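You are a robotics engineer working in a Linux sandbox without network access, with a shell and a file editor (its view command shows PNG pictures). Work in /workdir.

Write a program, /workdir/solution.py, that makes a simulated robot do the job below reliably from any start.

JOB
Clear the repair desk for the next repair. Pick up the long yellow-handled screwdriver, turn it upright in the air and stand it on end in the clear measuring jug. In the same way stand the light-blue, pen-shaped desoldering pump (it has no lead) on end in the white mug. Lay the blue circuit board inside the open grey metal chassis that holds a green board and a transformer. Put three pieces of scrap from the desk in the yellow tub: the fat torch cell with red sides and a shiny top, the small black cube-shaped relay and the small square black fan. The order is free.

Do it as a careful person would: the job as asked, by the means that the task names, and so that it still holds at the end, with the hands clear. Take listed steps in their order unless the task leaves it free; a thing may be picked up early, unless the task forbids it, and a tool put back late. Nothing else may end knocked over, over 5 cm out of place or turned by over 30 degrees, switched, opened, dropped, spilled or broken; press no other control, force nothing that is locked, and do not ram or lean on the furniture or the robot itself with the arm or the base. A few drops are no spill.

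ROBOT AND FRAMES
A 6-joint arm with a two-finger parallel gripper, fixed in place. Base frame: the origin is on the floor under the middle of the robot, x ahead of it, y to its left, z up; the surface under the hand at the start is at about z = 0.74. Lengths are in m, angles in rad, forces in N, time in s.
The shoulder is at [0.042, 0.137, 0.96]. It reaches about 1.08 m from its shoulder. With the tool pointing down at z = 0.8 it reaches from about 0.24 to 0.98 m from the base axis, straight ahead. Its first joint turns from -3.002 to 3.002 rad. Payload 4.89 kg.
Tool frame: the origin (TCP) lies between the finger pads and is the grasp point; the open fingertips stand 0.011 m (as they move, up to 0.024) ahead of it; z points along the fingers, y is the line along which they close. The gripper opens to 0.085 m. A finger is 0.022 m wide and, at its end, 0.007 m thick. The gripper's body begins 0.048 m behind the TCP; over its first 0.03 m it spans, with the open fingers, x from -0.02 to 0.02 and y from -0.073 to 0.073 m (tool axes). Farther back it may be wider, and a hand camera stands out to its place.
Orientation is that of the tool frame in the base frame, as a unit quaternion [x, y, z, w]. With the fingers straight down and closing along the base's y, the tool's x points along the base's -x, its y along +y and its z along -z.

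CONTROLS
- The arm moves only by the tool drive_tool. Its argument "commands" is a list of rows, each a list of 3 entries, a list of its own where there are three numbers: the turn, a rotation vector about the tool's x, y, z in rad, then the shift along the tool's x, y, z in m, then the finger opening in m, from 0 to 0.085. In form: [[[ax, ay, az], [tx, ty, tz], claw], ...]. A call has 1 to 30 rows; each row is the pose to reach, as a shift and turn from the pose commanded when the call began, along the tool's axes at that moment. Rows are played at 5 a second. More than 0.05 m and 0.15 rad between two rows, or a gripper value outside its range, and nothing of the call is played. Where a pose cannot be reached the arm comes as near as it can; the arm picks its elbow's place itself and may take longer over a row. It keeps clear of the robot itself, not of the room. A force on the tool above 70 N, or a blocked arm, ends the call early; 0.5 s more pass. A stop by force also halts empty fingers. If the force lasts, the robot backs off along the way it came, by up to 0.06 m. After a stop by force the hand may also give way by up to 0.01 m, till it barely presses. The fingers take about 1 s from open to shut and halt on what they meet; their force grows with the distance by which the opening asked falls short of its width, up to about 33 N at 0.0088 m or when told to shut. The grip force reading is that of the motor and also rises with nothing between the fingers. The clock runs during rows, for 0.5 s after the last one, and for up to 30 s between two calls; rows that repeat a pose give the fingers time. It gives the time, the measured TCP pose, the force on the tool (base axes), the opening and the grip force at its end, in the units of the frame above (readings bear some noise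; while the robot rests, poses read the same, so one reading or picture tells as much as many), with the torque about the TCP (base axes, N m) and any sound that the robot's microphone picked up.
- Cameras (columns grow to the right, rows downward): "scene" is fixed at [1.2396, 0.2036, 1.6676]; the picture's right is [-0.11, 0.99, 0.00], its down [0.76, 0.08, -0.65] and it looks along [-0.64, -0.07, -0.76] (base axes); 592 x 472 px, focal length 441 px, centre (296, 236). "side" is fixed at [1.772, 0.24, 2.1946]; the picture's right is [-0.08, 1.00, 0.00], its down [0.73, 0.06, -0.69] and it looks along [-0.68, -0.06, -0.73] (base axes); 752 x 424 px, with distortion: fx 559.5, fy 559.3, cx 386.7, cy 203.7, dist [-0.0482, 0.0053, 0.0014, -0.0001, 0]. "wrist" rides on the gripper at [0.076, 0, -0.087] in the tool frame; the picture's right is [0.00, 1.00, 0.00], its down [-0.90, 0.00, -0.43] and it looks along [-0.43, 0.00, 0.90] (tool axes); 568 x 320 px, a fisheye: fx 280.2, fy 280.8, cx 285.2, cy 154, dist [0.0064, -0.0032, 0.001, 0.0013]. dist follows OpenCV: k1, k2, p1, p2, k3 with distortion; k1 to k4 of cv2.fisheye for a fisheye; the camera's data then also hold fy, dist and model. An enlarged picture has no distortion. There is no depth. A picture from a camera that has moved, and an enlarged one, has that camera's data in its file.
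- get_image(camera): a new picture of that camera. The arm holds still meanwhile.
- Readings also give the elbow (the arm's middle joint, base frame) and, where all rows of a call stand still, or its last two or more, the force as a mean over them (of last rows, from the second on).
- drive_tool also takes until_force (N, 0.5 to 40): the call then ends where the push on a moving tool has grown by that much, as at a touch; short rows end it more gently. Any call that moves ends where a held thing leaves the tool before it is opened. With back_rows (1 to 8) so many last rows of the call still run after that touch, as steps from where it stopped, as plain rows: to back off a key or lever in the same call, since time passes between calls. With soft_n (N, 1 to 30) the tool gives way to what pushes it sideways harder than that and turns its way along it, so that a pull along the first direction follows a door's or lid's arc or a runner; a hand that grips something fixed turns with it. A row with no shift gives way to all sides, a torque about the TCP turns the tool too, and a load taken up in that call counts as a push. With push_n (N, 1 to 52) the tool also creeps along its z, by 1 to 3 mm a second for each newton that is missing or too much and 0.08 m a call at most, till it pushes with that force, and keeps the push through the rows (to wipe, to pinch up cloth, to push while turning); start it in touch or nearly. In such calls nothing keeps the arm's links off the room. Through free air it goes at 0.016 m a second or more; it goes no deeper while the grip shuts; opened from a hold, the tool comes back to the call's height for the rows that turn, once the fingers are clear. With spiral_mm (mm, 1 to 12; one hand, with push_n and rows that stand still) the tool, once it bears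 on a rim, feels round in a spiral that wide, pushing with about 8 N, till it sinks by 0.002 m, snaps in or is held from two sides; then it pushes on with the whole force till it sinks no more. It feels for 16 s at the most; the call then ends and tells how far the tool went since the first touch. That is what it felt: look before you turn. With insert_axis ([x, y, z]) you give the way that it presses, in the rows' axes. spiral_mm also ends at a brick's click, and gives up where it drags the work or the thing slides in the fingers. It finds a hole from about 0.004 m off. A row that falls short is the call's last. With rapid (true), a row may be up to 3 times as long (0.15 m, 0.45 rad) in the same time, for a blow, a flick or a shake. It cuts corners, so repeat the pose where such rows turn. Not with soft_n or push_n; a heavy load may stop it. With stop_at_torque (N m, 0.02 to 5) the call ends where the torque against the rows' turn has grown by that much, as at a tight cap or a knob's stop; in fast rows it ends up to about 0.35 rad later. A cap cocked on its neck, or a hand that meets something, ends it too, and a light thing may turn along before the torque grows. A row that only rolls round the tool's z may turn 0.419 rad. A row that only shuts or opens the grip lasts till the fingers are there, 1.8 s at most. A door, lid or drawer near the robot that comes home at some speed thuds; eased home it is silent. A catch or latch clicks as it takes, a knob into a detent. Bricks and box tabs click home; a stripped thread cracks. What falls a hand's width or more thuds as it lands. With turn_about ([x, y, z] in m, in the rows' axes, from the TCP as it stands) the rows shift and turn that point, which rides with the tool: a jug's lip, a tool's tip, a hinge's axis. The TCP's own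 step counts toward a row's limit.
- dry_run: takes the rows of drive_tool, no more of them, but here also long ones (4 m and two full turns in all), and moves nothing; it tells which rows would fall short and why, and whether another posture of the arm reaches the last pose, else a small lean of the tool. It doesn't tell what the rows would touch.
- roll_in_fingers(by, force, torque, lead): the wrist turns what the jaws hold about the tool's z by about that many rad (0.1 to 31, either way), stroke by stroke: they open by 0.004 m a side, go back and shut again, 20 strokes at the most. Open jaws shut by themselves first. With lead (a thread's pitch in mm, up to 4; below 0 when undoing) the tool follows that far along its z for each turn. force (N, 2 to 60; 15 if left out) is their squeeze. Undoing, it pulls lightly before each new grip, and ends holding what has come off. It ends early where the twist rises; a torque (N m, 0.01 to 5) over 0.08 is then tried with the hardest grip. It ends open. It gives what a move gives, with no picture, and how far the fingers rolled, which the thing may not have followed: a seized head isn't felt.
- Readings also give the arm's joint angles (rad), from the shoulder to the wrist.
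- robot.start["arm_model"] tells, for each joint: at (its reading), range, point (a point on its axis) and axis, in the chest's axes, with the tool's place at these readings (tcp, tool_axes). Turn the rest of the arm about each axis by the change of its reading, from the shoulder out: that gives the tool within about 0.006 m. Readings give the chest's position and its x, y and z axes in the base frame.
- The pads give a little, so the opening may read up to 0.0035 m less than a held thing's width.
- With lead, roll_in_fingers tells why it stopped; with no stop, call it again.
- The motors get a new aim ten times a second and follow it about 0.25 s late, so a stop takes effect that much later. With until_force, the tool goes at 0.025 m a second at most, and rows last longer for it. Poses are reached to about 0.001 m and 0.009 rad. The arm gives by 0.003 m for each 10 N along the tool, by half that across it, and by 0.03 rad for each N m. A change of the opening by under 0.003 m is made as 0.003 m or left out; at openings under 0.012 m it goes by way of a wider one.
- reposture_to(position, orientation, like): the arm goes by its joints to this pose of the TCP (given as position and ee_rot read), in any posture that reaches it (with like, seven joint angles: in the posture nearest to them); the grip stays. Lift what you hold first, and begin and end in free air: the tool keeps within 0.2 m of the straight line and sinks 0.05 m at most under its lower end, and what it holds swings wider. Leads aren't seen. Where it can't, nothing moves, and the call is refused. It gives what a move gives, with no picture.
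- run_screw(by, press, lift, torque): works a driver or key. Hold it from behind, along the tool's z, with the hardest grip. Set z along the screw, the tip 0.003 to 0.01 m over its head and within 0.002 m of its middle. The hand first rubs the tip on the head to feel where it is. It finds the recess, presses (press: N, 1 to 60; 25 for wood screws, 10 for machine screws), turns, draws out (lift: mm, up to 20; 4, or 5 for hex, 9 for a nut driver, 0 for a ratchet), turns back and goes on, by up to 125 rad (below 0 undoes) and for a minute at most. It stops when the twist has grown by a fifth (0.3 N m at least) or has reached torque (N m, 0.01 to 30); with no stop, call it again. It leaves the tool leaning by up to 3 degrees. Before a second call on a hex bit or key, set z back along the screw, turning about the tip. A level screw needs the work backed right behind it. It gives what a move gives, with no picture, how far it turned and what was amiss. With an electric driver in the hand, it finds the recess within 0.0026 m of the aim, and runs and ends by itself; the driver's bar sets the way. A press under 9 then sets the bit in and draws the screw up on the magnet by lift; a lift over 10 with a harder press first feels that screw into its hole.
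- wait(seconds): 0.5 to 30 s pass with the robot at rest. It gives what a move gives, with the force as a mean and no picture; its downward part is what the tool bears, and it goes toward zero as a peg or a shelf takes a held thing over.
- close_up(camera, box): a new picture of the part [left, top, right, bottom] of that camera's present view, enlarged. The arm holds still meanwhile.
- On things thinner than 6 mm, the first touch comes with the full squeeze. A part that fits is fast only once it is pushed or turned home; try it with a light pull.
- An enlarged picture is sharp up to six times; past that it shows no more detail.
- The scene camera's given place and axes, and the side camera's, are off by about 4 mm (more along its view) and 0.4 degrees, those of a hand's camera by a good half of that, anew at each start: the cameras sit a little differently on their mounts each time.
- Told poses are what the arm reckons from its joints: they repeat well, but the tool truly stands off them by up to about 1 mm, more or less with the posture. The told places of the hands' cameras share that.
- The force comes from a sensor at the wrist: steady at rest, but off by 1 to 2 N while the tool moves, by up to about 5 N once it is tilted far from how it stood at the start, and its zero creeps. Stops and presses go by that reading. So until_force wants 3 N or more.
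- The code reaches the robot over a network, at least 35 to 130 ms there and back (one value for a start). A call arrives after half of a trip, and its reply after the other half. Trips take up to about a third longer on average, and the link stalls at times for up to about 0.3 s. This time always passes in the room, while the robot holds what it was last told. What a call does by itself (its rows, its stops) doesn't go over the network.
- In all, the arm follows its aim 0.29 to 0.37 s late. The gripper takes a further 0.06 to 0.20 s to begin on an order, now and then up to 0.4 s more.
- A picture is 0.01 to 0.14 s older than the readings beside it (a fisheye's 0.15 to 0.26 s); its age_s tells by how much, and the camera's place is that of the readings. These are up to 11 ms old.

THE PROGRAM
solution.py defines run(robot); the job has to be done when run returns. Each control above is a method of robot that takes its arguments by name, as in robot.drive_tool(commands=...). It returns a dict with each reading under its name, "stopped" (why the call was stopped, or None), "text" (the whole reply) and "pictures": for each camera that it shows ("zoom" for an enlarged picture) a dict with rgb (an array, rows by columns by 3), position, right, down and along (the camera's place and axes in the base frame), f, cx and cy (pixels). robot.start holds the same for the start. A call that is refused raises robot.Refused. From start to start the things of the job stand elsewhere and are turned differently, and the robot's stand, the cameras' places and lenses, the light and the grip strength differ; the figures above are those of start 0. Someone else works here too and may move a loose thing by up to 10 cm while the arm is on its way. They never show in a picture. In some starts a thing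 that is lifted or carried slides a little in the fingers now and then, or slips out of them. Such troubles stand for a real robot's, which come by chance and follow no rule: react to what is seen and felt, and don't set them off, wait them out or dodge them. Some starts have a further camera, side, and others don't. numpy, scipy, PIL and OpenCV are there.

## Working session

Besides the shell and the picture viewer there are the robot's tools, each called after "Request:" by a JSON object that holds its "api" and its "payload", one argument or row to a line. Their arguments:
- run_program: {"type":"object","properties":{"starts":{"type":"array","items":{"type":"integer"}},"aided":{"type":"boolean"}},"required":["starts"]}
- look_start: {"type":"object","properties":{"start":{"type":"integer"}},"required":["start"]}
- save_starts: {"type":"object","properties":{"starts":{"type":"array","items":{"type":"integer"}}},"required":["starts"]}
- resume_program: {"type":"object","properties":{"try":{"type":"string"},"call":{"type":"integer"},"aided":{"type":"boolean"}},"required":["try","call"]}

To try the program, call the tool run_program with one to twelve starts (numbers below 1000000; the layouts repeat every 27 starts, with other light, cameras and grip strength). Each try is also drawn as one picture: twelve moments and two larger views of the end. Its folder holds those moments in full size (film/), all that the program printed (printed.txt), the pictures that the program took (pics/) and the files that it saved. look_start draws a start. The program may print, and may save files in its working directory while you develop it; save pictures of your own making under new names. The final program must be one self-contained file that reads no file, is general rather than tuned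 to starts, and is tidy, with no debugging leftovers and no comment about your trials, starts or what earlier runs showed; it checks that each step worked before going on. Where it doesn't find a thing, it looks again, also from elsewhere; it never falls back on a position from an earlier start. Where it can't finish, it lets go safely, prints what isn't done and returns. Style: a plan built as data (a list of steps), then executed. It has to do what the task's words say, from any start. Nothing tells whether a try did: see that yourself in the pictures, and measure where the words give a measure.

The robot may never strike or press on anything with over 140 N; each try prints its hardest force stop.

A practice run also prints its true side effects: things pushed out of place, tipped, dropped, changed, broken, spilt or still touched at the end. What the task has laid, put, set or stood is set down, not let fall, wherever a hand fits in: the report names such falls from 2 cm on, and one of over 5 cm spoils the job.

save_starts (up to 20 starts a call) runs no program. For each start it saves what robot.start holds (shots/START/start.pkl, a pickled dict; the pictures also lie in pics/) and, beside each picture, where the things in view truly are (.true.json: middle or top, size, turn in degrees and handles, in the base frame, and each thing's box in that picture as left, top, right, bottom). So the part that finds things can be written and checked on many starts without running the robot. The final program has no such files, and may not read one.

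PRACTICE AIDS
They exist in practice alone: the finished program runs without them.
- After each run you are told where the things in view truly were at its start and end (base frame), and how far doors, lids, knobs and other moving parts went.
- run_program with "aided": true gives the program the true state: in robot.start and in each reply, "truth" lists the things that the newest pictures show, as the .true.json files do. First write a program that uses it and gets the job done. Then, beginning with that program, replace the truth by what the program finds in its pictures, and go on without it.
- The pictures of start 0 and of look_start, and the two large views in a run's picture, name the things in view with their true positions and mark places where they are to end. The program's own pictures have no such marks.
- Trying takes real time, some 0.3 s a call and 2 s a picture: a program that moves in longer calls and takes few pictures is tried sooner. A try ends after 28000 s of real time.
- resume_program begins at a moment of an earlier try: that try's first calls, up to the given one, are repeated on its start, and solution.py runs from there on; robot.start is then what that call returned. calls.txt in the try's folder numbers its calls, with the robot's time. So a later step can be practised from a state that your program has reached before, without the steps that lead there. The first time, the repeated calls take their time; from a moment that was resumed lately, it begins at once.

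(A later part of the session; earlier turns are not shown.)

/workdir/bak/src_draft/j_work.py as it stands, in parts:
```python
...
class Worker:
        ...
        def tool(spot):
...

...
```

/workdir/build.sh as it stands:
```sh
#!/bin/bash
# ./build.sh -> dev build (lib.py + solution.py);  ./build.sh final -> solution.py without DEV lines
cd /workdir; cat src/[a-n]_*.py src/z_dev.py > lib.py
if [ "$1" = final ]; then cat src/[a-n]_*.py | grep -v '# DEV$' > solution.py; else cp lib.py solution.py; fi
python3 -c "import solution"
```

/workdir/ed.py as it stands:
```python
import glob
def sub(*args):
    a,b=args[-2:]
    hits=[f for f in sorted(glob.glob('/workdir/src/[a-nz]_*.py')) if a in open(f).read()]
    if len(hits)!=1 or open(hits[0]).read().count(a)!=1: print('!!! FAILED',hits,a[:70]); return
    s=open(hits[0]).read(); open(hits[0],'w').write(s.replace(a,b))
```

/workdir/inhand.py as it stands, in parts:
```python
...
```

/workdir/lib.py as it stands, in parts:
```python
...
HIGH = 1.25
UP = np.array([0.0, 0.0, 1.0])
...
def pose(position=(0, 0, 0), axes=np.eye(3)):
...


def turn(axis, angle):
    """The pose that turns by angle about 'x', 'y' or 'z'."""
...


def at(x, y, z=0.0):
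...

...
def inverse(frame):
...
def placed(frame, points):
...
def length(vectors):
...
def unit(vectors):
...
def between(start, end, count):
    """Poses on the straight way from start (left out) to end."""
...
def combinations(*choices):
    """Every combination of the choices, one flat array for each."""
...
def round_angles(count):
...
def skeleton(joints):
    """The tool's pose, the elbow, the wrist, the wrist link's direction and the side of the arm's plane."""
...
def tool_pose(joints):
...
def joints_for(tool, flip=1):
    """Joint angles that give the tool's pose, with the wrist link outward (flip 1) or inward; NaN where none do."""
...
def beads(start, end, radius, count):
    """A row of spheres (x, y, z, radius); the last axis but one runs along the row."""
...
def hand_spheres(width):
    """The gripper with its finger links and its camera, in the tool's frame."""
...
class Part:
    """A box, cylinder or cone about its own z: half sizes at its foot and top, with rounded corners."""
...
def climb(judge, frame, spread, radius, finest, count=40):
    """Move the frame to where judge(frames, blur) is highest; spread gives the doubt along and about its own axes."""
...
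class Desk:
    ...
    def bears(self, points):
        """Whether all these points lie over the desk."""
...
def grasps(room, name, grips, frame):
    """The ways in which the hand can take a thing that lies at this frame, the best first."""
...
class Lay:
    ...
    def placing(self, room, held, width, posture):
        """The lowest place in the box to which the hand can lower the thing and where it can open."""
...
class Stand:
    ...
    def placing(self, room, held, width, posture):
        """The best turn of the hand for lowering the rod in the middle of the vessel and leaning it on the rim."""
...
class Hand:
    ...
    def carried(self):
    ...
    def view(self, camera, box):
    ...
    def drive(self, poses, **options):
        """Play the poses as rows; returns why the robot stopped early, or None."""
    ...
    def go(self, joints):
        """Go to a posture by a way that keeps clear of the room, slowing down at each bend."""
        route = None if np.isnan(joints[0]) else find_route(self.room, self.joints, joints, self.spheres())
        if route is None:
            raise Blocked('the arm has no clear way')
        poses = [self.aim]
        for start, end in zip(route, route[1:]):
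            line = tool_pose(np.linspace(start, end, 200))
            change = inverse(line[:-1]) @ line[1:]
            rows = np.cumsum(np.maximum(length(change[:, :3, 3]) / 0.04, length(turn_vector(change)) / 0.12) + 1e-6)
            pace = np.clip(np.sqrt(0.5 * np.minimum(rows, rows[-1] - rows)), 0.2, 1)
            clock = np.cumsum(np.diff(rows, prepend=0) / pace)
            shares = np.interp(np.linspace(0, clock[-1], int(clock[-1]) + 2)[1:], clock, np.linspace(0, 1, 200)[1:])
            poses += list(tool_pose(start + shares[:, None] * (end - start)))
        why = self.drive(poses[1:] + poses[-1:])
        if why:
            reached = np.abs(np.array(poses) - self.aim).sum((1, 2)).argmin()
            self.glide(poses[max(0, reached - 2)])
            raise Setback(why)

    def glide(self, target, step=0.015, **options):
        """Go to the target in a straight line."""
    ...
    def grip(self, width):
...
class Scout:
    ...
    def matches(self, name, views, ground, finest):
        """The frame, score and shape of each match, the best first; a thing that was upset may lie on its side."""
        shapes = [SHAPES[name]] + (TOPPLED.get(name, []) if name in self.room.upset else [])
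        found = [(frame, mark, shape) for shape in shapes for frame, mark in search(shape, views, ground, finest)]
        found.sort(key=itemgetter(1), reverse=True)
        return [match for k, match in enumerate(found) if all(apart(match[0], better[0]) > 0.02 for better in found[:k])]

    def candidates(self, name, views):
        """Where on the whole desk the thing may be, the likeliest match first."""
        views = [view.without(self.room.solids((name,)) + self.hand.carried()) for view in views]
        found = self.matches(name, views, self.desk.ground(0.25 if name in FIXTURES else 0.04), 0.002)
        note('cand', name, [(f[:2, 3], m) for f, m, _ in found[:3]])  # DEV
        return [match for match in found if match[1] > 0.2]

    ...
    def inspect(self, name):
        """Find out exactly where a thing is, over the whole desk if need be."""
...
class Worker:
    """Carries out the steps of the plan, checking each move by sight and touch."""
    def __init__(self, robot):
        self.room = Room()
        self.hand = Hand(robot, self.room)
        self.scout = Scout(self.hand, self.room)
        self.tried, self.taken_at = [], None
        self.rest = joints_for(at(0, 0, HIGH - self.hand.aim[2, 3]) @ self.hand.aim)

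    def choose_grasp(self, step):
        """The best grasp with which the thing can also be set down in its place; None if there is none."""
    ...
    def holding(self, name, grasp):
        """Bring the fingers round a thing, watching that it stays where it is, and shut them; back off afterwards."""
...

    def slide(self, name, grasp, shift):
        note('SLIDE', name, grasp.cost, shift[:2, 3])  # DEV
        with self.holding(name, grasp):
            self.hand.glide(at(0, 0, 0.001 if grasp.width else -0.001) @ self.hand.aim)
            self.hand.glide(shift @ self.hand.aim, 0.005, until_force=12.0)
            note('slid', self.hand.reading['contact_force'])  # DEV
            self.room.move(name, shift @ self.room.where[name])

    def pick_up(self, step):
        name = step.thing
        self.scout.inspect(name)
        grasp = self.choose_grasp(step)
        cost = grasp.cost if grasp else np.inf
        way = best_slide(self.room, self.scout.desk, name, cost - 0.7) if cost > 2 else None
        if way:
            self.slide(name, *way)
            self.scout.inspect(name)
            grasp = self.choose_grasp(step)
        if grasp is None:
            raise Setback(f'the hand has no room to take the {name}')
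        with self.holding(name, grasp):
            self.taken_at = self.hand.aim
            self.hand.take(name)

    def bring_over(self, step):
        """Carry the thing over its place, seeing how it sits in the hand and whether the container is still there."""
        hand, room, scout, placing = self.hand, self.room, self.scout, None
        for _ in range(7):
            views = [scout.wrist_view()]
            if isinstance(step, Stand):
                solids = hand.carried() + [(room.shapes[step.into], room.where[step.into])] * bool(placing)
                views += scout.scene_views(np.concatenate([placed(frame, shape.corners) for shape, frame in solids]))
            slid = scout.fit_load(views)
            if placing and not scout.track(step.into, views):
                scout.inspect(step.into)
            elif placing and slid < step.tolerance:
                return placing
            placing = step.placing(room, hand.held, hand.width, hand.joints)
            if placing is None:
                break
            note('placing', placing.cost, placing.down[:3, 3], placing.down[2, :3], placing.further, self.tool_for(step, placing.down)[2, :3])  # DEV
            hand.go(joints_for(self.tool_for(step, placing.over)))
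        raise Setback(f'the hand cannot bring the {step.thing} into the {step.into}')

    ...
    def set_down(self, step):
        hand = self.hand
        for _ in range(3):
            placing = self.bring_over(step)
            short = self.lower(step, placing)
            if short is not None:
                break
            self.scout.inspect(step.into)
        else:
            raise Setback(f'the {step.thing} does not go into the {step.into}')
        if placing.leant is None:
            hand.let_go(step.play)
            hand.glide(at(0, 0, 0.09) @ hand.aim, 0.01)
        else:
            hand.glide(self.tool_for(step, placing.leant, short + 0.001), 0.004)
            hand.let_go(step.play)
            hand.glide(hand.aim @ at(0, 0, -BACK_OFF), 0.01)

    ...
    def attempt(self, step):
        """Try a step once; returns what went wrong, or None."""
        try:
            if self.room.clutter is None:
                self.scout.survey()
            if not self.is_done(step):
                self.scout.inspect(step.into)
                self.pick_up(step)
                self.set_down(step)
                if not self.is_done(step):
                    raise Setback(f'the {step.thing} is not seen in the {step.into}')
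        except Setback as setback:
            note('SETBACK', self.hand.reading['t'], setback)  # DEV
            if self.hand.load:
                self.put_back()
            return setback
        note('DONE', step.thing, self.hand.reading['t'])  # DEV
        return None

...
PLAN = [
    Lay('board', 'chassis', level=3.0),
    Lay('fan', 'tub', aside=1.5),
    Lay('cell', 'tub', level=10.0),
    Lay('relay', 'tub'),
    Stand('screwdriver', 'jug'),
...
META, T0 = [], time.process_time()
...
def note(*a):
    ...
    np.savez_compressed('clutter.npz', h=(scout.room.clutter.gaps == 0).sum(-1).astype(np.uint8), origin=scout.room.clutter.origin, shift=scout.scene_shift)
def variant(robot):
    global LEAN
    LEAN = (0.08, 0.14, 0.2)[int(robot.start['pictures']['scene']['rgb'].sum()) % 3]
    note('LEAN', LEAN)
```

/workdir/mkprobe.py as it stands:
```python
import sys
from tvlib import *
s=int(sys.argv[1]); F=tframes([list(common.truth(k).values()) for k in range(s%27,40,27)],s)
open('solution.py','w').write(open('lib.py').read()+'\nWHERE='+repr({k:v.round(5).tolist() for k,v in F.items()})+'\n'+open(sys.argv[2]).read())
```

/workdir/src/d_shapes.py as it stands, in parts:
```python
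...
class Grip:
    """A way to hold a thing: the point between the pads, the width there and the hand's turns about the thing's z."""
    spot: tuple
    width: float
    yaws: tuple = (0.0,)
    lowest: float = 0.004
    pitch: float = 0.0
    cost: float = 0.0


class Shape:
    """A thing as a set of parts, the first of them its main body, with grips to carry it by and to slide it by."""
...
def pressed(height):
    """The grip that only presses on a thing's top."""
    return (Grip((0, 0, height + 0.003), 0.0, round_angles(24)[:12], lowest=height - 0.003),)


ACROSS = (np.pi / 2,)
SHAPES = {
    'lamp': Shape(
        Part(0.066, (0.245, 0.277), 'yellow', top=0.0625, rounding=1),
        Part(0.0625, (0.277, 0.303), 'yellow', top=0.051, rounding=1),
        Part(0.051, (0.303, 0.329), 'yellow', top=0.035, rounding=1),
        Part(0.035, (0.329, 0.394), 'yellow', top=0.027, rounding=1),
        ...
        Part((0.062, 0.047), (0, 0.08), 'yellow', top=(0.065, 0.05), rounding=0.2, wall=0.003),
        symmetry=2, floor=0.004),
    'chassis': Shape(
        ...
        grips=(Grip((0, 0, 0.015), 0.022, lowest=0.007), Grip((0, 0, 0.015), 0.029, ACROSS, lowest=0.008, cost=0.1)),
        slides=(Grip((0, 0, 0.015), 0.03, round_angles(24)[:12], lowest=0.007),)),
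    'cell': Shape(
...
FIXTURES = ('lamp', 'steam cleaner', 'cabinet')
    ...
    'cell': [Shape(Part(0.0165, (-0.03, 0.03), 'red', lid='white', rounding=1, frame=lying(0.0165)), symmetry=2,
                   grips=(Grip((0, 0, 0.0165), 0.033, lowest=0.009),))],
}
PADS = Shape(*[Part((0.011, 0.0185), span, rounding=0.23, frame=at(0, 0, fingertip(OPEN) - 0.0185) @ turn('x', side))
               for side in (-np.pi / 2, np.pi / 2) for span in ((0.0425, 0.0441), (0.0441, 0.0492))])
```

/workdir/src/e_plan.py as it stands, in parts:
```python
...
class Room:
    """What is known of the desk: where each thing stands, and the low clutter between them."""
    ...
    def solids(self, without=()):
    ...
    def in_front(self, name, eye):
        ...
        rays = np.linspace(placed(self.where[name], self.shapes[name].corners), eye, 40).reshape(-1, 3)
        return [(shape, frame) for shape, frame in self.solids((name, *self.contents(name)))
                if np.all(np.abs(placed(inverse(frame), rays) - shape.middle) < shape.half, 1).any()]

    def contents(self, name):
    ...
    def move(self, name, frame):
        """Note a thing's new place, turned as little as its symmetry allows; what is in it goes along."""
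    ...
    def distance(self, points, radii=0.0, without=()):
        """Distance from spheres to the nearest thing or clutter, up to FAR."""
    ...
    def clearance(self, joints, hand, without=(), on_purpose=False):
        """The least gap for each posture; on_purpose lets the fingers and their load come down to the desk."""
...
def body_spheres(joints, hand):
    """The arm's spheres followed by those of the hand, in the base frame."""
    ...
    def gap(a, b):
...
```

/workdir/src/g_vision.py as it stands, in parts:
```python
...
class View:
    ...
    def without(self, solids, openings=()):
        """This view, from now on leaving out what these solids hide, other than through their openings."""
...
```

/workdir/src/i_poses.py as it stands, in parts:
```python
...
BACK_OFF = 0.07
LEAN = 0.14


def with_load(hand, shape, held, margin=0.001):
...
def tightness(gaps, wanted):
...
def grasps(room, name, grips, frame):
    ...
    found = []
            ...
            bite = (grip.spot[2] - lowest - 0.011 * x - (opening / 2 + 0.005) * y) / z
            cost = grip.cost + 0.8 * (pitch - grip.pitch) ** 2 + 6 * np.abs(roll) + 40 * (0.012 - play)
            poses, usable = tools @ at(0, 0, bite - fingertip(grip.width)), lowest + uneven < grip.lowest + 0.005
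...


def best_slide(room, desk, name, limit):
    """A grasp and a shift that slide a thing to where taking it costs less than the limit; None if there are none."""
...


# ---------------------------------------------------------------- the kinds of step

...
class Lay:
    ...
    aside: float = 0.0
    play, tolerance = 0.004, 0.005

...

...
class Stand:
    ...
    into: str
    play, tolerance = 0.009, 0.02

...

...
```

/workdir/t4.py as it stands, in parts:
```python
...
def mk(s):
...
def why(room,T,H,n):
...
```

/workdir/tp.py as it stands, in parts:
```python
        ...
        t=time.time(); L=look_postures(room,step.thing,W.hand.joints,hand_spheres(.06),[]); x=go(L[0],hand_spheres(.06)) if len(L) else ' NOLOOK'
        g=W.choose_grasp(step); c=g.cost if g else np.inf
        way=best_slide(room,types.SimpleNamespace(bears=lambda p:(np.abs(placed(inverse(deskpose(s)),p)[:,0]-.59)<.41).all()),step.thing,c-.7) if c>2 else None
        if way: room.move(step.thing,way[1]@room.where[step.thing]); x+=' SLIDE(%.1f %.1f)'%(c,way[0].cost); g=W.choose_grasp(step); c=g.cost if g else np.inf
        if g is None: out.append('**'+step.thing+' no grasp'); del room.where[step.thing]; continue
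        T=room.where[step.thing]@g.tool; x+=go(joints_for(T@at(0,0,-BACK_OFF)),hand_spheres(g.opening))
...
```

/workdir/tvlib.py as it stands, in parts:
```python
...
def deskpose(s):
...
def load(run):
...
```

```bash
cd /workdir && cat > t7.py <<'E'
from t4 import *
# executed postures (no block reported) against the new model
for run in sorted(glob.glob('runs/012*'))+['runs/010_start0']:
    meta=json.load(open(run+'/meta.json'))
    for k,m in enumerate(meta):
        if 'lamp' not in m.get('where',{}): continue
        room=Room(); room.where={n:np.array(v) for n,v in m['where'].items() if n in FIXTURES}
        j=np.array(m['joints']); H=hand_spheres(min(.085,m['width']))
        b=body_spheres(j,H)
        if room.distance(b[:,:3],b[:,3]).min()<.008:
            _,el,wr,link,side=skeleton(j); d=room.where['lamp'][:3,3]-wr
            print(run[5:],k,why(room,tool_pose(j),H,'')[:40],'lamp ahead %.3f side %.3f z %.3f'%(d@np.cross(side,UP),d@side,-d[2]))
E
python3 t7.py
```

```text
012_start0 29  lamp:24=8 own73 [-0.46  0.65  1.75  2.6 lamp ahead 0.133 side 0.003 z 0.271
012_start0 30  lamp:24=2 own73 [-0.46  0.71  1.74  2.6 lamp ahead 0.126 side 0.006 z 0.241
012_start25 32  lamp:142=-8 own65 [0.28 0.96 0.84 1.91  lamp ahead 0.106 side -0.047 z 0.379
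012_start25 35  lamp:142=-10 own64 [0.28 0.94 0.88 2.01 lamp ahead 0.113 side -0.047 z 0.375
012_start25 38  lamp:142=-13 own67 [0.27 0.94 0.86 1.95 lamp ahead 0.110 side -0.036 z 0.382
012_start25 46  lamp:142=-5 own65 [0.29 0.93 0.89 1.99  lamp ahead 0.115 side -0.048 z 0.374
012_start25 47  lamp:24=-7 own65 [0.29 1.03 0.97 2.16 2 lamp ahead 0.114 side -0.048 z 0.274
012_start25 48  lamp:142=-5 own65 [0.29 0.94 0.9  2.    lamp ahead 0.114 side -0.048 z 0.364
012_start25 56  lamp:142=-6 own71 [0.25 0.83 1.03 2.12  lamp ahead 0.146 side -0.015 z 0.394
012_start25 57  lamp:142=1 own69 [0.26 0.84 1.01 2.07 1 lamp ahead 0.143 side -0.027 z 0.398
012_start25 59  lamp:142=1 own69 [0.26 0.85 1.03 2.11 1 lamp ahead 0.143 side -0.027 z 0.379
012_start25 114  lamp:142=7 own48 [0.34 0.96 1.04 2.44 2 lamp ahead 0.127 side -0.089 z 0.300
012_start25 116  lamp:24=7 own47 [0.34 0.99 0.94 2.28 2. lamp ahead 0.108 side -0.093 z 0.315
012_start25 117  lamp:142=7 own41 [0.35 1.03 0.92 2.26 2 lamp ahead 0.101 side -0.101 z 0.295
012_start25 118  lamp:24=7 own46 [0.34 1.   0.93 2.26 2. lamp ahead 0.107 side -0.093 z 0.309
012_start25 122  lamp:24=5 own64 [ 0.4   1.29  0.38  1.5 lamp ahead 0.025 side -0.144 z 0.299
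012_start25 131  lamp:142=-1 own62 [0.29 0.91 1.16 2.65  lamp ahead 0.155 side -0.052 z 0.296
012_start25 132  lamp:129=4 own52 [0.32 0.97 1.14 2.79 2 lamp ahead 0.147 side -0.076 z 0.262
012_start25 133  lamp:142=7 own43 [0.35 1.   0.95 2.23 2 lamp ahead 0.110 side -0.098 z 0.306
012_start25 135  lamp:142=4 own45 [0.34 1.01 0.94 2.2  2 lamp ahead 0.107 side -0.093 z 0.304
012_start6 18  lamp:24=3 own47 [-0.43  1.06  0.98  2.1 lamp ahead 0.088 side -0.109 z 0.246
012_start6 19  lamp:24=0 own48 [-0.46  1.1   1.01  2.2 lamp ahead 0.096 side -0.081 z 0.212
012_start6 20  lamp:24=8 steam:94=19 own49 [-0.49  1.1 lamp ahead 0.094 side -0.060 z 0.189
012_start6 21  lamp:24=2 own47 [-0.43  1.06  0.98  2.1 lamp ahead 0.088 side -0.108 z 0.246
012_start6 29  lamp:24=-4 own71 [-0.49  1.13  0.98  2. lamp ahead 0.093 side -0.054 z 0.202
012_start6 35  lamp:24=5 own68 [-0.38  1.37  0.4   2.  lamp ahead 0.002 side -0.145 z 0.231
012_start6 44  lamp:24=1 own72 [-0.42  1.03  0.94  2.3 lamp ahead 0.082 side -0.113 z 0.287
012_start6 45  lamp:24=-3 own72 [-0.41  1.11  0.87  2. lamp ahead 0.066 side -0.119 z 0.249
012_start6 46  lamp:24=-1 own72 [-0.41  1.18  0.81  2. lamp ahead 0.055 side -0.122 z 0.222
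012_start6 47  lamp:24=2 own72 [-0.42  1.03  0.94  2.3 lamp ahead 0.081 side -0.114 z 0.288
010_start0 20  steam:24=4 own72 [-0.23  1.15  0.76  1. lamp ahead -0.120 side -0.148 z 0.263
010_start0 23  lamp:24=5 own73 [-0.28  1.    0.9   2.0 lamp ahead -0.085 side -0.114 z 0.326
010_start0 28  steam:24=6 own71 [-0.2   1.25  0.53  1. lamp ahead -0.154 side -0.165 z 0.274
010_start0 33  lamp:24=5 own73 [-0.45  0.65  1.75  2.6 lamp ahead 0.131 side -0.003 z 0.271
010_start0 34  lamp:24=2 own73 [-0.46  0.71  1.74  2.7 lamp ahead 0.127 side 0.003 z 0.240
010_start0 52  lamp:86=7 own73 [-0.51  0.17  2.05  2.3 lamp ahead 0.268 side 0.035 z 0.404
```

```bash
cd /workdir && cat > src/x_creep.py <<'E'
def run(robot):
    from scipy.optimize import least_squares
    w=Worker(robot); hand,room=w.hand,w.room
    room.where={k:pose(np.array(v)[:3,3],Rotation.from_matrix(np.array(v)[:3,:3]).as_matrix()) for k,v in WHERE.items()}
    hand.glide(at(0,0,HIGH-hand.aim[2,3])@hand.aim,.035); hand.grip(.02)
    c=room.where['lamp'][:3,3]
    def rel(j):
        _,el,wr,link,side=skeleton(j); d=c-wr
        return np.array([d@np.cross(side,UP),d@side,-d[2]])
    def J(r):
        full=lambda q:np.r_[q,q[1]+q[2]+.9,.6,0]
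        return full(least_squares(lambda q:rel(full(q))-r,[-.4,.6,1.5]).x)
    for a,b in (((.135,-.02,.30),(.085,-.02,.30)),((.13,-.05,.30),(.08,-.05,.30)),((.10,-.115,.30),(.06,-.075,.30)),((0,-.145,.30),(0,-.10,.30)),((-.10,-.13,.27),(-.10,-.08,.27)),((.135,-.02,.36),(.075,-.02,.36))):
        a,b=np.array(a),np.array(b)
        try: hand.go(J(a-unit(b-a)*.03))
        except Setback as e: note(a,e); continue
        hand.glide(tool_pose(J(a)),.006); e0=rel(hand.joints)-a; p0=(hand.measured-hand.aim)[:3,3]; out=[]
        for r in np.linspace(a,b,int(length(b-a)/.002)+1)[1:]:
            why=hand.drive([tool_pose(J(r))]*2); e=rel(hand.joints)-r-e0; out.append(round(float(length(e))*1e3,1))
            if why or length(e)>.0022: break
        note('R',r,rel(hand.joints),e0,e,(hand.measured-hand.aim)[:3,3]-p0,out[-5:],why,hand.reading['contact_force'])
        hand.glide(tool_pose(J(a-unit(b-a)*.03)),.015)
E
python3 mkprobe.py 0 src/x_creep.py
```

```text
(no output)
```

Request:
{"api": "run_program", "payload": {
  "starts": [0],
  "aided": true
}}

```text
start 0: the program ran to its end; ended at 146 s after 103 calls; force stops 0; side effects: none; picture: runs/014_start0/film.png
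truly, at the start (base frame, m): red torch cell middle [0.224, 0.358, 0.771], turned 78.0 degrees; flat cell tub middle [0.551, -0.126, 0.78], turned 83.0 degrees; blunt flat screwdriver middle [0.319, 0.26, 0.75], turned 180.0 degrees; jug top [0.714, -0.04, 0.744], turned 59.0 degrees; desoldering pump middle [0.393, 0.53, 0.75], turned -5.0 degrees; test mug top [0.259, 0.145, 0.747], turned 44.0 degrees; circuit board middle [0.942, -0.106, 0.747], turned 19.0 degrees; open receiver chassis middle [0.36, -0.085, 0.772], turned -82.0 degrees; relay middle [0.873, 0.148, 0.752], turned 39.0 degrees; salvaged fan middle [0.727, -0.201, 0.75], turned 137.0 degrees; pliers middle [0.457, 0.174, 0.748], turned -90.0 degrees; stubby screwdriver middle [0.54, 0.15, 0.756], turned -80.0 degrees; remote tester power switch middle [0.596, 0.16, 0.771], turned to -0.0 degrees (shut 0.0, open 44.0); open-backed remote power button middle [0.553, 0.278, 0.764], slid to -0.0 (shut 0.0, open 0.003); remote tester middle [0.645, 0.175, 0.777], turned -115.0 degrees; open-backed remote middle [0.52, 0.34, 0.751], turned -152.0 degrees
truly, at the end (base frame, m): red torch cell middle [0.224, 0.358, 0.771], turned 78.0 degrees; flat cell tub middle [0.551, -0.126, 0.78], turned 83.0 degrees; blunt flat screwdriver middle [0.319, 0.26, 0.75], turned 180.0 degrees; jug top [0.714, -0.04, 0.744], turned 59.0 degrees; desoldering pump middle [0.393, 0.53, 0.75], turned -5.0 degrees; circuit board middle [0.942, -0.106, 0.747], turned 19.0 degrees; open receiver chassis middle [0.36, -0.085, 0.772], turned -82.0 degrees; relay middle [0.873, 0.148, 0.752], turned 39.0 degrees; salvaged fan middle [0.727, -0.201, 0.75], turned 137.0 degrees; measuring jug middle [0.722, -0.027, 0.812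], turned 59.0 degrees; capacitor tester test button middle [0.862, 0.334, 0.94], slid to -0.0 (shut 0.0, open 0.003); yellow clamp lamp top switch middle [0.645, -0.285, 1.153], turned to -0.0 degrees (shut 0.0, open 44.0); remote tester middle [0.645, 0.175, 0.777], turned -115.0 degrees; tuner module middle [0.935, 0.033, 0.747], turned 92.0 degrees; capacitor discharger middle [0.77, 0.275, 0.757], turned -90.0 degrees; cell charger middle [0.925, 0.43, 1.063], turned -90.0 degrees
truly, parts that move: remote tester power switch turns from 0 (shut) to 44 (open) degrees: -0 at the start, -0 to -0 on the way, -0 at the end; open-backed remote power button slides from 0 (shut) to 3 (open) mm: -0 at the start, -0 to -0 on the way, -0 at the end; capacitor discharger discharge button slides from 0 (shut) to 3 (open) mm: -0 at the start, -0 to -0 on the way, -0 at the end; second salvaged fan rotor turns from 0 (shut) to 360 (open) degrees: 0 at the start, 0 to 0 on the way, 0 at the end; yellow clamp lamp top switch turns from 0 (shut) to 44 (open) degrees: -0 at the start, -0 to -0 on the way, -0 at the end; capacitor tester test button slides from 0 (shut) to 3 (open) mm: -0 at the start, -0 to -0 on the way, -0 at the end
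```

```bash
cd /workdir && cat runs/014_start0/log.txt
```

```text
0 #-1 stop 22.8 stopped in row 2: the arm was blocked (forearm on something outside);  [0.500 -2.200 5.3] [0.829 0.026 1.030] 0.019
0 #-1 R [0.115 -0.020 0.300] [0.129 -0.023 0.296] [0.000 0.001 -0.001] [0.013 -0.003 -0.003] [0.001 0.001 0.000] [0.600 1.800 1.000 2.100 14.2] stopped in row 2: the arm was blocked (forearm on something outside); the commanded pose is now the measured one [0.500 -2.200 5.3]
0 #-1 R [0.104 -0.050 0.300] [0.105 -0.050 0.298] [-0.000 0.000 0.000] [0.001 0.000 -0.002] [-0.003 0.001 -0.001] [0.400 0.200 0.800 1.000 2.200] None [0.100 -2.200 5.0]
0 #-1 stop 74.5 stopped in row 2: the arm was blocked (forearm on something outside);  [0.300 -2.400 5.5] [0.868 0.101 1.031] 0.019
0 #-1 R [0.070 -0.085 0.300] [0.073 -0.100 0.298] [0.000 -0.000 -0.002] [0.003 -0.015 -0.000] [-0.000 -0.000 0.001] [0.500 1.100 1.000 1.000 14.8] stopped in row 2: the arm was blocked (forearm on something outside); the commanded pose is now the measured one [0.300 -2.400 5.5]
0 #-1 R [0.000 -0.122 0.300] [-0.000 -0.121 0.300] [0.000 -0.001 0.001] [-0.000 0.002 -0.001] [-0.000 -0.000 -0.000] [1.600 1.700 1.100 1.300 2.700] None [-0.200 -2.000 5.0]
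0 #-1 R [-0.100 -0.112 0.270] [-0.101 -0.115 0.271] [0.001 -0.000 0.001] [-0.001 -0.003 0.000] [0.000 0.006 -0.000] [0.500 0.700 0.800 1.500 3.6] None [0.200 -2.000 5.0]
1 #-1 R [0.097 -0.020 0.360] [0.099 -0.022 0.362] [0.001 0.001 0.001] [0.001 -0.003 0.001] [-0.003 0.003 0.003] [1.300 1.500 1.400 1.500 3.0] None [0.100 -1.800 5.2]
```

```bash
cd /workdir
python3 - <<'E'
from ed import sub
sub("beads(wrist - 0.015 * side, wrist, 0.06, 1), beads(wrist + 0.015 * side, bend, 0.045, 5),","beads(wrist - 0.015 * side, bend, 0.048, 6),")
sub("0.046, 12)","0.066, 12)")
sub("0.075 * link, 0.043, 4)","0.075 * link, 0.048, 4)")
sub("gap(hand, body[:, 12:24])]","gap(hand, body[:, 12:24]) + 0.02]")
sub("gap(outer, body[:, :10]) - 0.015","gap(outer, body[:, :10]) - 0.01")
sub("Part(0.066, (0.245, 0.345), rounding=1, weight=0)","Part(0.06, (0.245, 0.33), rounding=1, weight=0)")
E
./build.sh; export OMP_NUM_THREADS=1; (python3 tp.py all0 > o1.txt &  python3 tp.py all1 > o2.txt; wait); cat o1.txt o2.txt | sed 's/; sc 0\.[0-3] t[0-9]* 0\.[0-3]//; s/; pu 0\.[0-3] t[0-9]* 0\.[0-3]$//; s/0\././g'
```

```text
0 bo .4 t14 .9 f-3; fa .8 t57 1.4 f15; ce .0 t0 1.7 f9; re .1 t14 1.8 f22
2 bo .5 t29 GAP10 .7 f-1; fa .0 t7 1.3 f21; ce .0 t0 .9 f1; re .2 t7 1.6 f16
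4 bo .0 t0 .8 f-7; fa .1 t14 1.3 f14; ce .1 t14 1.7 f10; re .3 t29 1.9 f23
6 bo .9 t43 1.2 f2; **fan no grasp; ce .0 t0 .6 f-13; re .6 t8 .6 f-6
8 bo .0 t7 .8 f-3; fa .8 t29 GAP7 1.3 f18; ce .1 t14 1.6 f10; re .1 t14 1.6 f14
10 bo 1.0 t50 .8 f3; fa .4 t4 1.5 f25; ce .0 t7 1.6 f8; re 1.0 t29 GAP4 1.8 f22
12 bo .8 t22 .8 f-9; fa .1 t14 1.3 f20; ce .0 t0 1.6 f10; re .1 t0 1.9 f21
14 bo .5 t29 .8 f-2; fa .1 t14 1.4 f20; ce .0 t0 1.7 f10; re .4 t29 1.7 f22; sc .3 t11 1.0 SLIDE(inf .0); pu .8 t11 .4
16 bo .1 t21 1.0 f-2; fa .1 t21 1.3 f18; ce .0 t0 .9 f3; re 1.5 t21 GAP3 1.4 f19
18 bo 1.0 t29 GAP7 1.0 f-3; fa .0 t0 1.3 f22; ce .6 t14 1.7 f10; re .0 t0 1.6 f25; pu .8 t11 .4
20 bo 1.1 t36 1.3 f1; fa .0 t0 1.7 f24; ce .0 t0 1.6 f10; re .1 t21 1.9 f22; pu .6 t0 .2
22 bo .2 t7 .9 f-5; fa .4 t29 1.3 f18; ce .0 t0 1.0 f3; re .0 t0 1.5 f16
24 bo .8 t36 1.1 f-2; fa .7 t29 1.5 f20; ce .0 t0 1.2 f2; re .1 t7 1.5 f16
26 bo .6 t36 .7 f1; fa .1 t14 1.2 f19; ce .0 t0 1.5 f9; re 1.2 t21 GAP3 1.6 f22; sc 1.1 t6 GAP9 1.0; pu 1.0 t6 .4
1 bo 1.8 t43 .9 f3 13s; fa .2 t7 1.2 f19; ce .0 t0 .9 f2; re .7 t29 GAP8 1.5 f20
3 bo .1 t21 .8 f-5; fa .0 t0 1.3 f22; ce .0 t0 1.0 f4; re .6 t50 1.8 f22; sc .8 t11 .3
5 bo .4 t29 .8 f-12; fa .6 t21 1.2 f19; ce .2 t21 1.6 f10; re .0 t7 1.6 f22; pu .9 t11 .2
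7 bo 1.6 t43 GAP4 .9 f6; fa .2 t29 1.2 f17; ce .0 t0 1.0 f2; re .4 t21 1.5 f19
9 bo .1 t7 1.0 f-8; fa .1 t14 1.1 f19; ce .0 t0 .9 f3; re .7 t8 1.4 f16
11 bo .2 t29 .8 f-1; fa .0 t7 1.2 f20; ce .0 t0 1.6 f9; re .0 t0 1.7 f24; sc 2.2 t24 .2
13 bo .2 t14 1.3 f1; fa .3 t29 1.3 f18; ce .0 t0 1.5 f9; re .0 t7 1.6 f21
15 bo .0 t0 .8 f-3; fa .2 t21 1.2 f19 SLIDE(inf 1.0); ce .0 t0 1.1 f4; re .0 t7 1.5 f16
17 bo .1 t14 1.3 f-6; fa .5 t22 2.0 f27; ce .0 t0 1.7 f10; re 1.8 t30 GAP7 1.8 f25
19 bo .5 t7 GAP9 .8 f-5; fa .2 t21 1.1 f18 SLIDE(2.3 .8); ce .0 t7 1.2 f3; re .0 t0 1.5 f17
21 bo .8 t43 .9 f3; fa 1.5 t15 1.6 f22 SLIDE(3.5 .6); ce .0 t0 1.6 f9; re .1 t14 1.9 f22
23 bo .3 t14 .8 f-4; fa 1.1 t30 1.4 f17; ce .0 t0 1.4 f10; re .1 t14 2.1 f23
25 bo .0 t0 .7 f-8; **fan no place; ce .1 t14 2.9 f21; **relay no place
```

```bash
cd /workdir && cat > t7.py <<'E'
from t4 import *
room=mk(6); n='fan'; F=room.where[n]; print(placed(inverse(deskpose(6)),F[:3,3]))
G=grasps(room,n,SHAPES[n].slides,F); print(len(G))
for g in G[:4]: print(round(g.cost,2),(F@g.tool)[:3,2].round(2),[why(room,F@g.tool@at(0,0,-b),hand_spheres(g.opening),n)[:70] for b in (0,.07)])
for far in (.045,.09):
  print(far,[(round(room.distance(placed(S@F,SHAPES[n].skin),without=(n,)).min()*1e3),round(min([g.cost for g in grasps(room,n,SHAPES[n].grips,S@F)]+[9]),1)) for S in at(far*np.cos(round_angles(12)),far*np.sin(round_angles(12)))])
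room=mk(25); T0=room.where['tub']; n='fan'
gs=[g for g in grasps(room,n,SHAPES[n].grips,room.where[n]) if abs(g.tool[2,1])<.01]; del room.where['fan']
gs=[min(gs,key=lambda g:abs(g.tool[2,0]-p)) for p in (-.48,-.25,0,.25,.48)]
for a in (60,90,120,150):
    room.where['tub']=at(.04*np.cos(np.radians(a)),.04*np.sin(np.radians(a)))@T0
    P=[PLAN[1].placing(room,inverse(g.tool),g.width,joints_for(at(.7,.3,.9)@turn('y',np.pi))) for g in gs]
    print(a,[p and (round(p.cost,1),round(1e3*(placed(p.down,SHAPES[n].middle)[2]-.014))) for p in P])
E
OMP_NUM_THREADS=1 python3 t7.py | sed 's/np.float64//g'
```

```text
[ 0.948 -0.162  0.74 ]
22
0.94 [ 0.4  -0.43 -0.81] [' jug:30=9 own69 [-0.37  1.49  0.25  2.32  1.83  0.37]', ' own69 [-0.35  1.24  0.64  2.45  1.84  0.39]']
0.98 [ 0.4  -0.43 -0.81] [' jug:30=9 own69 [-0.37  1.49  0.25  2.32  1.83 -2.77]', ' own69 [-0.35  1.24  0.64  2.45  1.84 -2.75]']
1.17 [ 0.47 -0.36 -0.81] [' jug:30=10 own72 [-0.4   1.42  0.42  2.45  1.72  0.09]', ' own72 [-0.38  1.19  0.75  2.55  1.73  0.1 ]']
1.18 [ 0.4  -0.43 -0.81] [' jug:30=9 own69 [-0.37  1.49  0.25  2.32  1.83  0.37]', ' own69 [-0.35  1.24  0.64  2.45  1.84  0.39]']
0.045 [(60, 9), (60, 9), (60, 9), (60, 9), (60, 9), (44, 9), (21, 9), (1, 9), (-3, 9), (11, 9), (33, 9), (55, 9)]
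0.09 [(60, 9), (60, 9), (60, 9), (60, (0.9)), (60, (0.8)), (60, (0.6)), (20, (0.6)), (-20, (1.5)), (-20, 9), (-5, 9), (40, 9), (60, 9)]
60 [((3.9), 45), ((5.3), 38), ((6.5), 44), None, ((5.2), 43)]
90 [((4.2), 38), ((3.6), 46), ((4.1), 9), ((3.7), 37), ((3.4), 40)]
120 [((2.6), 40), ((3.5), 49), ((3.5), 16), ((3.8), 38), ((3.1), 44)]
150 [((2.8), 39), ((3.2), 40), ((6.1), 40), ((3.2), 47), ((3.5), 50)]
```

```bash
cd /workdir && cat > t7.py <<'E'
from t4 import *
V=(Grip((0,0,.03),.06,round_angles(24)[:12],lowest=.02),)
W=[Grip((x,y,.072),.003,(np.pi/2*bool(x),),lowest=.06) for x,y in ((.0635,0),(-.0635,0),(0,.0485),(0,-.0485))]
c=lambda room,G,F:round(min([float(g.cost) for g in grasps(room,'tub',G,F)]+[9]),2)
print([(s,c(mk(s),V,mk(s).where['tub'])) for s in range(27)])
room=mk(25); F=room.where['tub']
print([c(room,V,S@F) for S in at(.038*np.cos(round_angles(12)),.038*np.sin(round_angles(12)))],[c(room,[w],F) for w in W])
E
OMP_NUM_THREADS=1 python3 t7.py | sed 's/np.float64//g'
```

```text
[(0, 0.0), (1, 0.0), (2, 0.0), (3, 0.0), (4, 0.0), (5, 0.0), (6, 0.0), (7, 0.0), (8, 0.0), (9, 0.0), (10, 0.0), (11, 0.0), (12, 0.0), (13, 0.0), (14, 0.0), (15, 0.0), (16, 0.0), (17, 0.05), (18, 0.01), (19, 0.0), (20, 0.0), (21, 0.0), (22, 0.0), (23, 0.0), (24, 0.0), (25, 0.25), (26, 0.0)]
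[0.45, 0.32, 0.31, 0.2, 0.11, 0.11, 0.2, 0.2, 0.31, 0.31, 0.36, 0.32] [0.61, 0.82, 0.48, 0.84]
```

```bash
cd /workdir && python3 - <<'E'
from ed import sub
import re
s=open('src/i_poses.py').read()
a=s.index('def best_slide'); b=s.index('# ---------------------------------------------------------------- the kinds of step')
s=s[:a]+'''def best_slide(room, desk, name, distances, spins):
    """A grasp and a shift that slide a thing out of a place too tight for the hand; None if not needed or no help."""
    shape, frame, best = room.shapes[name], room.where[name], None

    def trouble(place):
        return min((grasp.cost for grasp in grasps(room, name, shape.grips, place)), default=99.0)

    limit = trouble(frame) - 0.7
    holds = grasps(room, name, shape.slides, frame)[:30] if limit > 1.3 else []
    tools = np.reshape([frame @ hold.tool for hold in holds], (-1, 4, 4))
    for way, far, spin in zip(*combinations(round_angles(12), distances, spins)) if holds else ():
        moved = at(far * np.cos(way), far * np.sin(way)) @ frame @ turn('z', spin)
        shifts = between(frame, moved, 4) @ inverse(frame)
        swept = placed(shifts @ frame, shape.skin)
        if room.distance(swept, without=(name, *room.contents(name))).min() < 0.008 or not desk.bears(swept[-1]):
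            continue
        ends = [shifts[1] @ tools, shifts[-1] @ tools, shifts[-1] @ tools @ at(0, 0, -BACK_OFF)]
        gaps = np.min([room.clearance(joints_for(end), hand_spheres(0.04), (name, 'clutter'), True) for end in ends], 0)
        effort = 0.6 * ([hold.cost for hold in holds] + 3 * tightness(gaps, 0.022)) + 3 * far + 0.5 * abs(spin)
        if gaps[effort.argmin()] > 0.004 and effort.min() < limit and (cost := effort.min() + trouble(moved)) < limit:
            best, limit = (holds[effort.argmin()], shifts[-1]), cost
    return best


'''+s[b:]
open('src/i_poses.py','w').write(s)
sub("grip.cost + 0.8 * (pitch - grip.pitch) ** 2","grip.cost + grip.strictness * (pitch - grip.pitch) ** 2")
sub("    pitch: float = 0.0\n","    pitch: float = 0.0\n    strictness: float = 0.8\n")
sub("""        symmetry=2, floor=0.004),""","""        symmetry=2, floor=0.004, grips=(Grip((0, 0, 0.03), 0.06, ANY_YAW, lowest=0.02, strictness=20),),
        slides=[Grip((side * x, side * y, 0.072), 0.003, (yaw,), lowest=0.06)
                for x, y, yaw in ((0.0635, 0, np.pi / 2), (0, 0.0485, 0)) for side in (-1, 1)]),""")
sub("ACROSS = (np.pi / 2,)\n","ACROSS, ANY_YAW = (np.pi / 2,), round_angles(24)[:12]\n")
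sub("0.0, round_angles(24)[:12], lowest=height","0.0, ANY_YAW, lowest=height")
sub("0.03, round_angles(24)[:12], lowest=0.007","0.03, ANY_YAW, lowest=0.007")
sub("""                   grips=(Grip((0, 0, 0.0165), 0.033, lowest=0.009),))],
""","""                   grips=(Grip((0, 0, 0.0165), 0.033, lowest=0.009),))],
    'relay': [Shape(Part((0.0145, 0.0115), (0, 0.023), 'black', lid='slate'), symmetry=2, grips=SHAPES['relay'].grips[:1])],
    'board': [Shape(Part((0.0405, 0.034), (0.013, 0.015), 'blue'), Part((0.0345, 0.029), (0, 0.013), weight=0),
                    symmetry=2, grips=(Grip((0, 0, 0.013), 0.068),))],
""")
sub("""    def slide(self, name, grasp, shift):
        note('SLIDE', name, grasp.cost, shift[:2, 3])  # DEV
        with self.holding(name, grasp):
            self.hand.glide(at(0, 0, 0.001 if grasp.width else -0.001) @ self.hand.aim)
            self.hand.glide(shift @ self.hand.aim, 0.005, until_force=12.0)
            note('slid', self.hand.reading['contact_force'])  # DEV
            self.room.move(name, shift @ self.room.where[name])
""","""    def get_at(self, name, distances, spins):
        \"\"\"Find a thing and, if the hand has too little room where it is, slide it by one of the distances and spins.\"\"\"
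        self.scout.inspect(name)
        way = best_slide(self.room, self.scout.desk, name, distances, spins)
        if way:
            grasp, shift = way
            note('SLIDE', name, grasp.cost, (shift @ self.room.where[name] - self.room.where[name])[:2, 3], shift[1, 0])  # DEV
            with self.holding(name, grasp):
                self.slid.add(name)
                self.hand.glide(at(0, 0, 0.001 if grasp.width else -0.001) @ self.hand.aim)
                self.hand.glide(shift @ self.hand.aim, 0.005, until_force=12.0)
                note('slid', self.hand.reading['contact_force'])  # DEV
                self.room.move(name, shift @ self.room.where[name])
            self.scout.inspect(name)
""")
sub("""        self.scout.inspect(name)
        grasp = self.choose_grasp(step)
        cost = grasp.cost if grasp else np.inf
        way = best_slide(self.room, self.scout.desk, name, cost - 0.7) if cost > 2 else None
        if way:
            self.slide(name, *way)
            self.scout.inspect(name)
            grasp = self.choose_grasp(step)
""","""        self.get_at(step.into, () if step.into in self.slid else (NUDGE,), (0.0,))
        self.get_at(name, (0.045, 0.09), (0.0, -0.4, 0.4))
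        grasp = self.choose_grasp(step)
""")
sub("                self.scout.inspect(step.into)\n                self.pick_up(step)","                self.pick_up(step)")
sub("self.tried, self.taken_at = [], None","self.tried, self.slid, self.taken_at = [], set(), None")
sub("LEAN = 0.14\n","LEAN = 0.1\nNUDGE = 0.038\n")
sub("slid < step.tolerance","slid < 0.005")
sub("    play, tolerance = 0.004, 0.005","    play = 0.004")
sub("    play, tolerance = 0.009, 0.02","    play = 0.009")
sub("""        return [(shape, frame) for shape, frame in self.solids((name, *self.contents(name)))
                if np.all(np.abs(placed(inverse(frame), rays) - shape.middle) < shape.half, 1).any()]""",
"""        return [(shape, frame) for shape, frame in self.solids((name, *self.contents(name)))
                if np.all(np.abs(placed(inverse(frame), rays) - shape.middle) < shape.half, 1).any()
                and not (shape.floor and name in self.upset)]""")
sub("""        views = [view.without(self.room.solids((name,)) + self.hand.carried()) for view in views]
""","""        others = [solid for solid in self.room.solids((name,)) if not (solid[0].floor and name in self.room.upset)]
        views = [view.without(others + self.hand.carried()) for view in views]
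""")
sub("""        found.sort(key=itemgetter(1), reverse=True)
        return [match""","""        found.sort(key=itemgetter(1), reverse=True)
        for frame, _, shape in found[:3] if name in self.room.upset and len(views) > 1 else ():
            judge = partial(score, shape, views, least_sight=1.5)
            propped, mark = climb(judge, at(0, 0, 0.012) @ frame, (0.012, 0.012, 0.015, 0.3, 0.3, 0.2), shape.radius, finest, 80)
            found.append((propped, mark - 0.06, shape))
        found.sort(key=itemgetter(1), reverse=True)
        return [match""")
sub("a thing that was upset may lie on its side.","a thing that was upset may lie on its side or on others.")
sub("""        why = self.drive(poses[1:] + poses[-1:])
""","""        carry_log(self, poses)  # DEV
        why = self.drive(poses[1:] + poses[-1:])
""")
sub("def variant(robot):","""def carry_log(hand, poses):
    if hand.load:
        with open('carry.txt', 'a') as f: f.write(json.dumps([hand.load, placed(np.array(poses) @ hand.held, hand.room.shapes[hand.load].middle).round(3).tolist()]) + '\\n')
def variant(robot):""")
sub("(0.08, 0.14, 0.2)","(0.05, 0.1, 0.15)")
E
./build.sh; python3 --version; python3 - <<'E'
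s=open('tp.py').read()
a=s.index("        g=W.choose_grasp(step); c="); b=s.index("        if g is None:")
s=s[:a]+'''        for n,d,sp in ((step.into,() if step.into in slid else (NUDGE,),(0.,)),(step.thing,(.045,.09),(0,-.4,.4))):
            way=best_slide(room,types.SimpleNamespace(bears=lambda p:(np.abs(placed(inverse(deskpose(s)),p)[:,0]-.59)<.41).all()),n,d,sp)
            if way: x+=go(joints_for(room.where[n]@way[0].tool@at(0,0,-BACK_OFF)),hand_spheres(way[0].opening)); room.move(n,way[1]@room.where[n]); x+=' SLIDE(%s %.1f)'%(n,way[0].cost); slid.add(n)
        g=W.choose_grasp(step)
'''+s[b:]
open('tp.py','w').write(s.replace("    out=[]\n","    out=[]; slid=set()\n"))
E
export OMP_NUM_THREADS=1; (python3 tp.py 25,25,11,14 > o1.txt &  python3 tp.py 6,15,19,21,25 > o2.txt; wait); cat o1.txt o2.txt | sed 's/; sc 0\.[0-3] t[0-9]* 0\.[0-3]//; s/; pu 0\.[0-3] t[0-9]* 0\.[0-3]$//; s/0\././g'
```

```text
Python 3.13.15
25 bo .0 t0 .7 f-3; fa .7 t29 3.0 f38 SLIDE(tub .6) 14s; ce .0 t0 2.2 f16; re .1 t7 3.8 f27
25 bo .0 t0 .7 f-5; fa .7 t29 3.1 f42 SLIDE(tub .6) 13s; ce .1 t14 1.7 f10; re .1 t7 3.7 f26
11 bo .2 t29 .8 f2; fa .0 t7 1.2 f20; ce .0 t0 1.6 f9; re .0 t0 1.5 f17; sc 2.2 t24 .2
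14 bo .5 t29 .7 f-3; fa .1 t14 1.4 f19; ce .0 t0 1.7 f10; re .4 t29 1.8 f22; **screwdriver no grasp; pu .8 t6 .2
6 bo .9 t43 1.5 f0; **fan no grasp; ce .0 t0 .6 f-13; re .6 t8 .8 f2
15 bo .0 t0 .9 f-5; fa .1 t14 1.2 f19 SLIDE(fan .9); ce .0 t0 .9 f3; re .0 t0 1.5 f17
19 bo .5 t7 GAP9 .8 f-4; fa .2 t21 1.2 f20 SLIDE(fan .8); ce .0 t7 .9 f-0; re .0 t0 1.5 f17
21 bo .8 t43 1.0 f1; fa .6 t14 1.5 f20 SLIDE(fan .6); ce .0 t0 .9 f2; re .0 t0 1.7 f16
25 bo .0 t0 .7 f-6; fa .7 t29 2.7 f42 SLIDE(tub .6) 14s; ce .1 t14 1.7 f10; re .1 t7 2.9 f38
```

```bash
cd /workdir && cat > t7.py <<'E'
from t4 import *
import types
for s,n in ((14,'screwdriver'),(6,'fan')):
    room=mk(s); F=room.where[n]
    way=best_slide(room,types.SimpleNamespace(bears=lambda p:(np.abs(placed(inverse(deskpose(s)),p)[:,0]-.59)<.41).all()),n,(.045,.09),(0,-.4,.4))
    if way:
        print(s,((way[1]@F-F)[:2,3]).round(3),way[1][1,0]); room.move(n,way[1]@F)
        G=grasps(room,n,SHAPES[n].grips,room.where[n]); print([(round(float(g.cost),1),g.tool[:3,2].round(1).tolist()) for g in G[:6]])
room=mk(6); n='fan'; F=room.where[n]; print({k:v[:2,3].round(2).tolist() for k,v in room.where.items() if k in('jug','lamp','steam cleaner','fan')}, room.where['jug'][:2,0])
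G=grasps(room,n,SHAPES[n].slides,F)
for a in (150,180):
  for spin in (-.4,0,.4):
    M=at(.09*np.cos(np.radians(a)),.09*np.sin(np.radians(a)))@F@turn('z',spin)
    S=between(F,M,4); T=np.array([g.tool for g in G])
    gaps=np.array([room.clearance(joints_for(e),hand_spheres(.04),(n,),True) for e in (S[1]@T,M@T,M@T@at(0,0,-.07))]); k=gaps.min(0).argmax()
    print(a,spin,(gaps[:,k]*1e3).round(),round(G[k].cost,1),(F@T[k])[:3,2].round(2),why(room,M@T[k],hand_spheres(.04),n))
E
OMP_NUM_THREADS=1 python3 t7.py | sed 's/np.float64//g'
```

```text
{'jug': [0.77, -0.08], 'fan': [1.05, -0.31], 'lamp': [0.75, -0.43], 'steam cleaner': [0.96, -0.46]} [ 2.22044605e-16 -1.00000000e+00]
150 -0.4 [-11.   0.  53.] 2.2 [ 0.37 -0.46 -0.8 ]  jug:30=0 own60 [-0.29  1.27  0.68  2.33  2.1   1.14]
150 0 [-19. -13.  12.] 0.9 [ 0.4  -0.43 -0.81]  jug:30=-13 own69 [-0.35  1.16  0.97  2.7   1.84  0.39]
150 0.4 [-15.   2.  30.] 1.6 [ 0.5  -0.31 -0.81]  jug:30=2 own71 [-0.48  1.11  1.08  2.79  1.38 -0.26]
180 -0.4 [-9. -5. 55.] 0.9 [ 0.4  -0.43 -0.81]  jug:30=-5 own64 [-0.35  1.24  0.75  2.43  2.03  0.77]
180 0 [-15. -15.  21.] 1.3 [ 0.44 -0.39 -0.81]  jug:30=-15 own71 [-0.43  1.14  1.01  2.76  1.74  0.36]
180 0.4 [-3. 11. 19.] 1.6 [ 0.5  -0.31 -0.81]  lamp:23=11 steam:94=14 own70 [-0.54  1.11  1.07  2.77  1.35 -0.31]
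```

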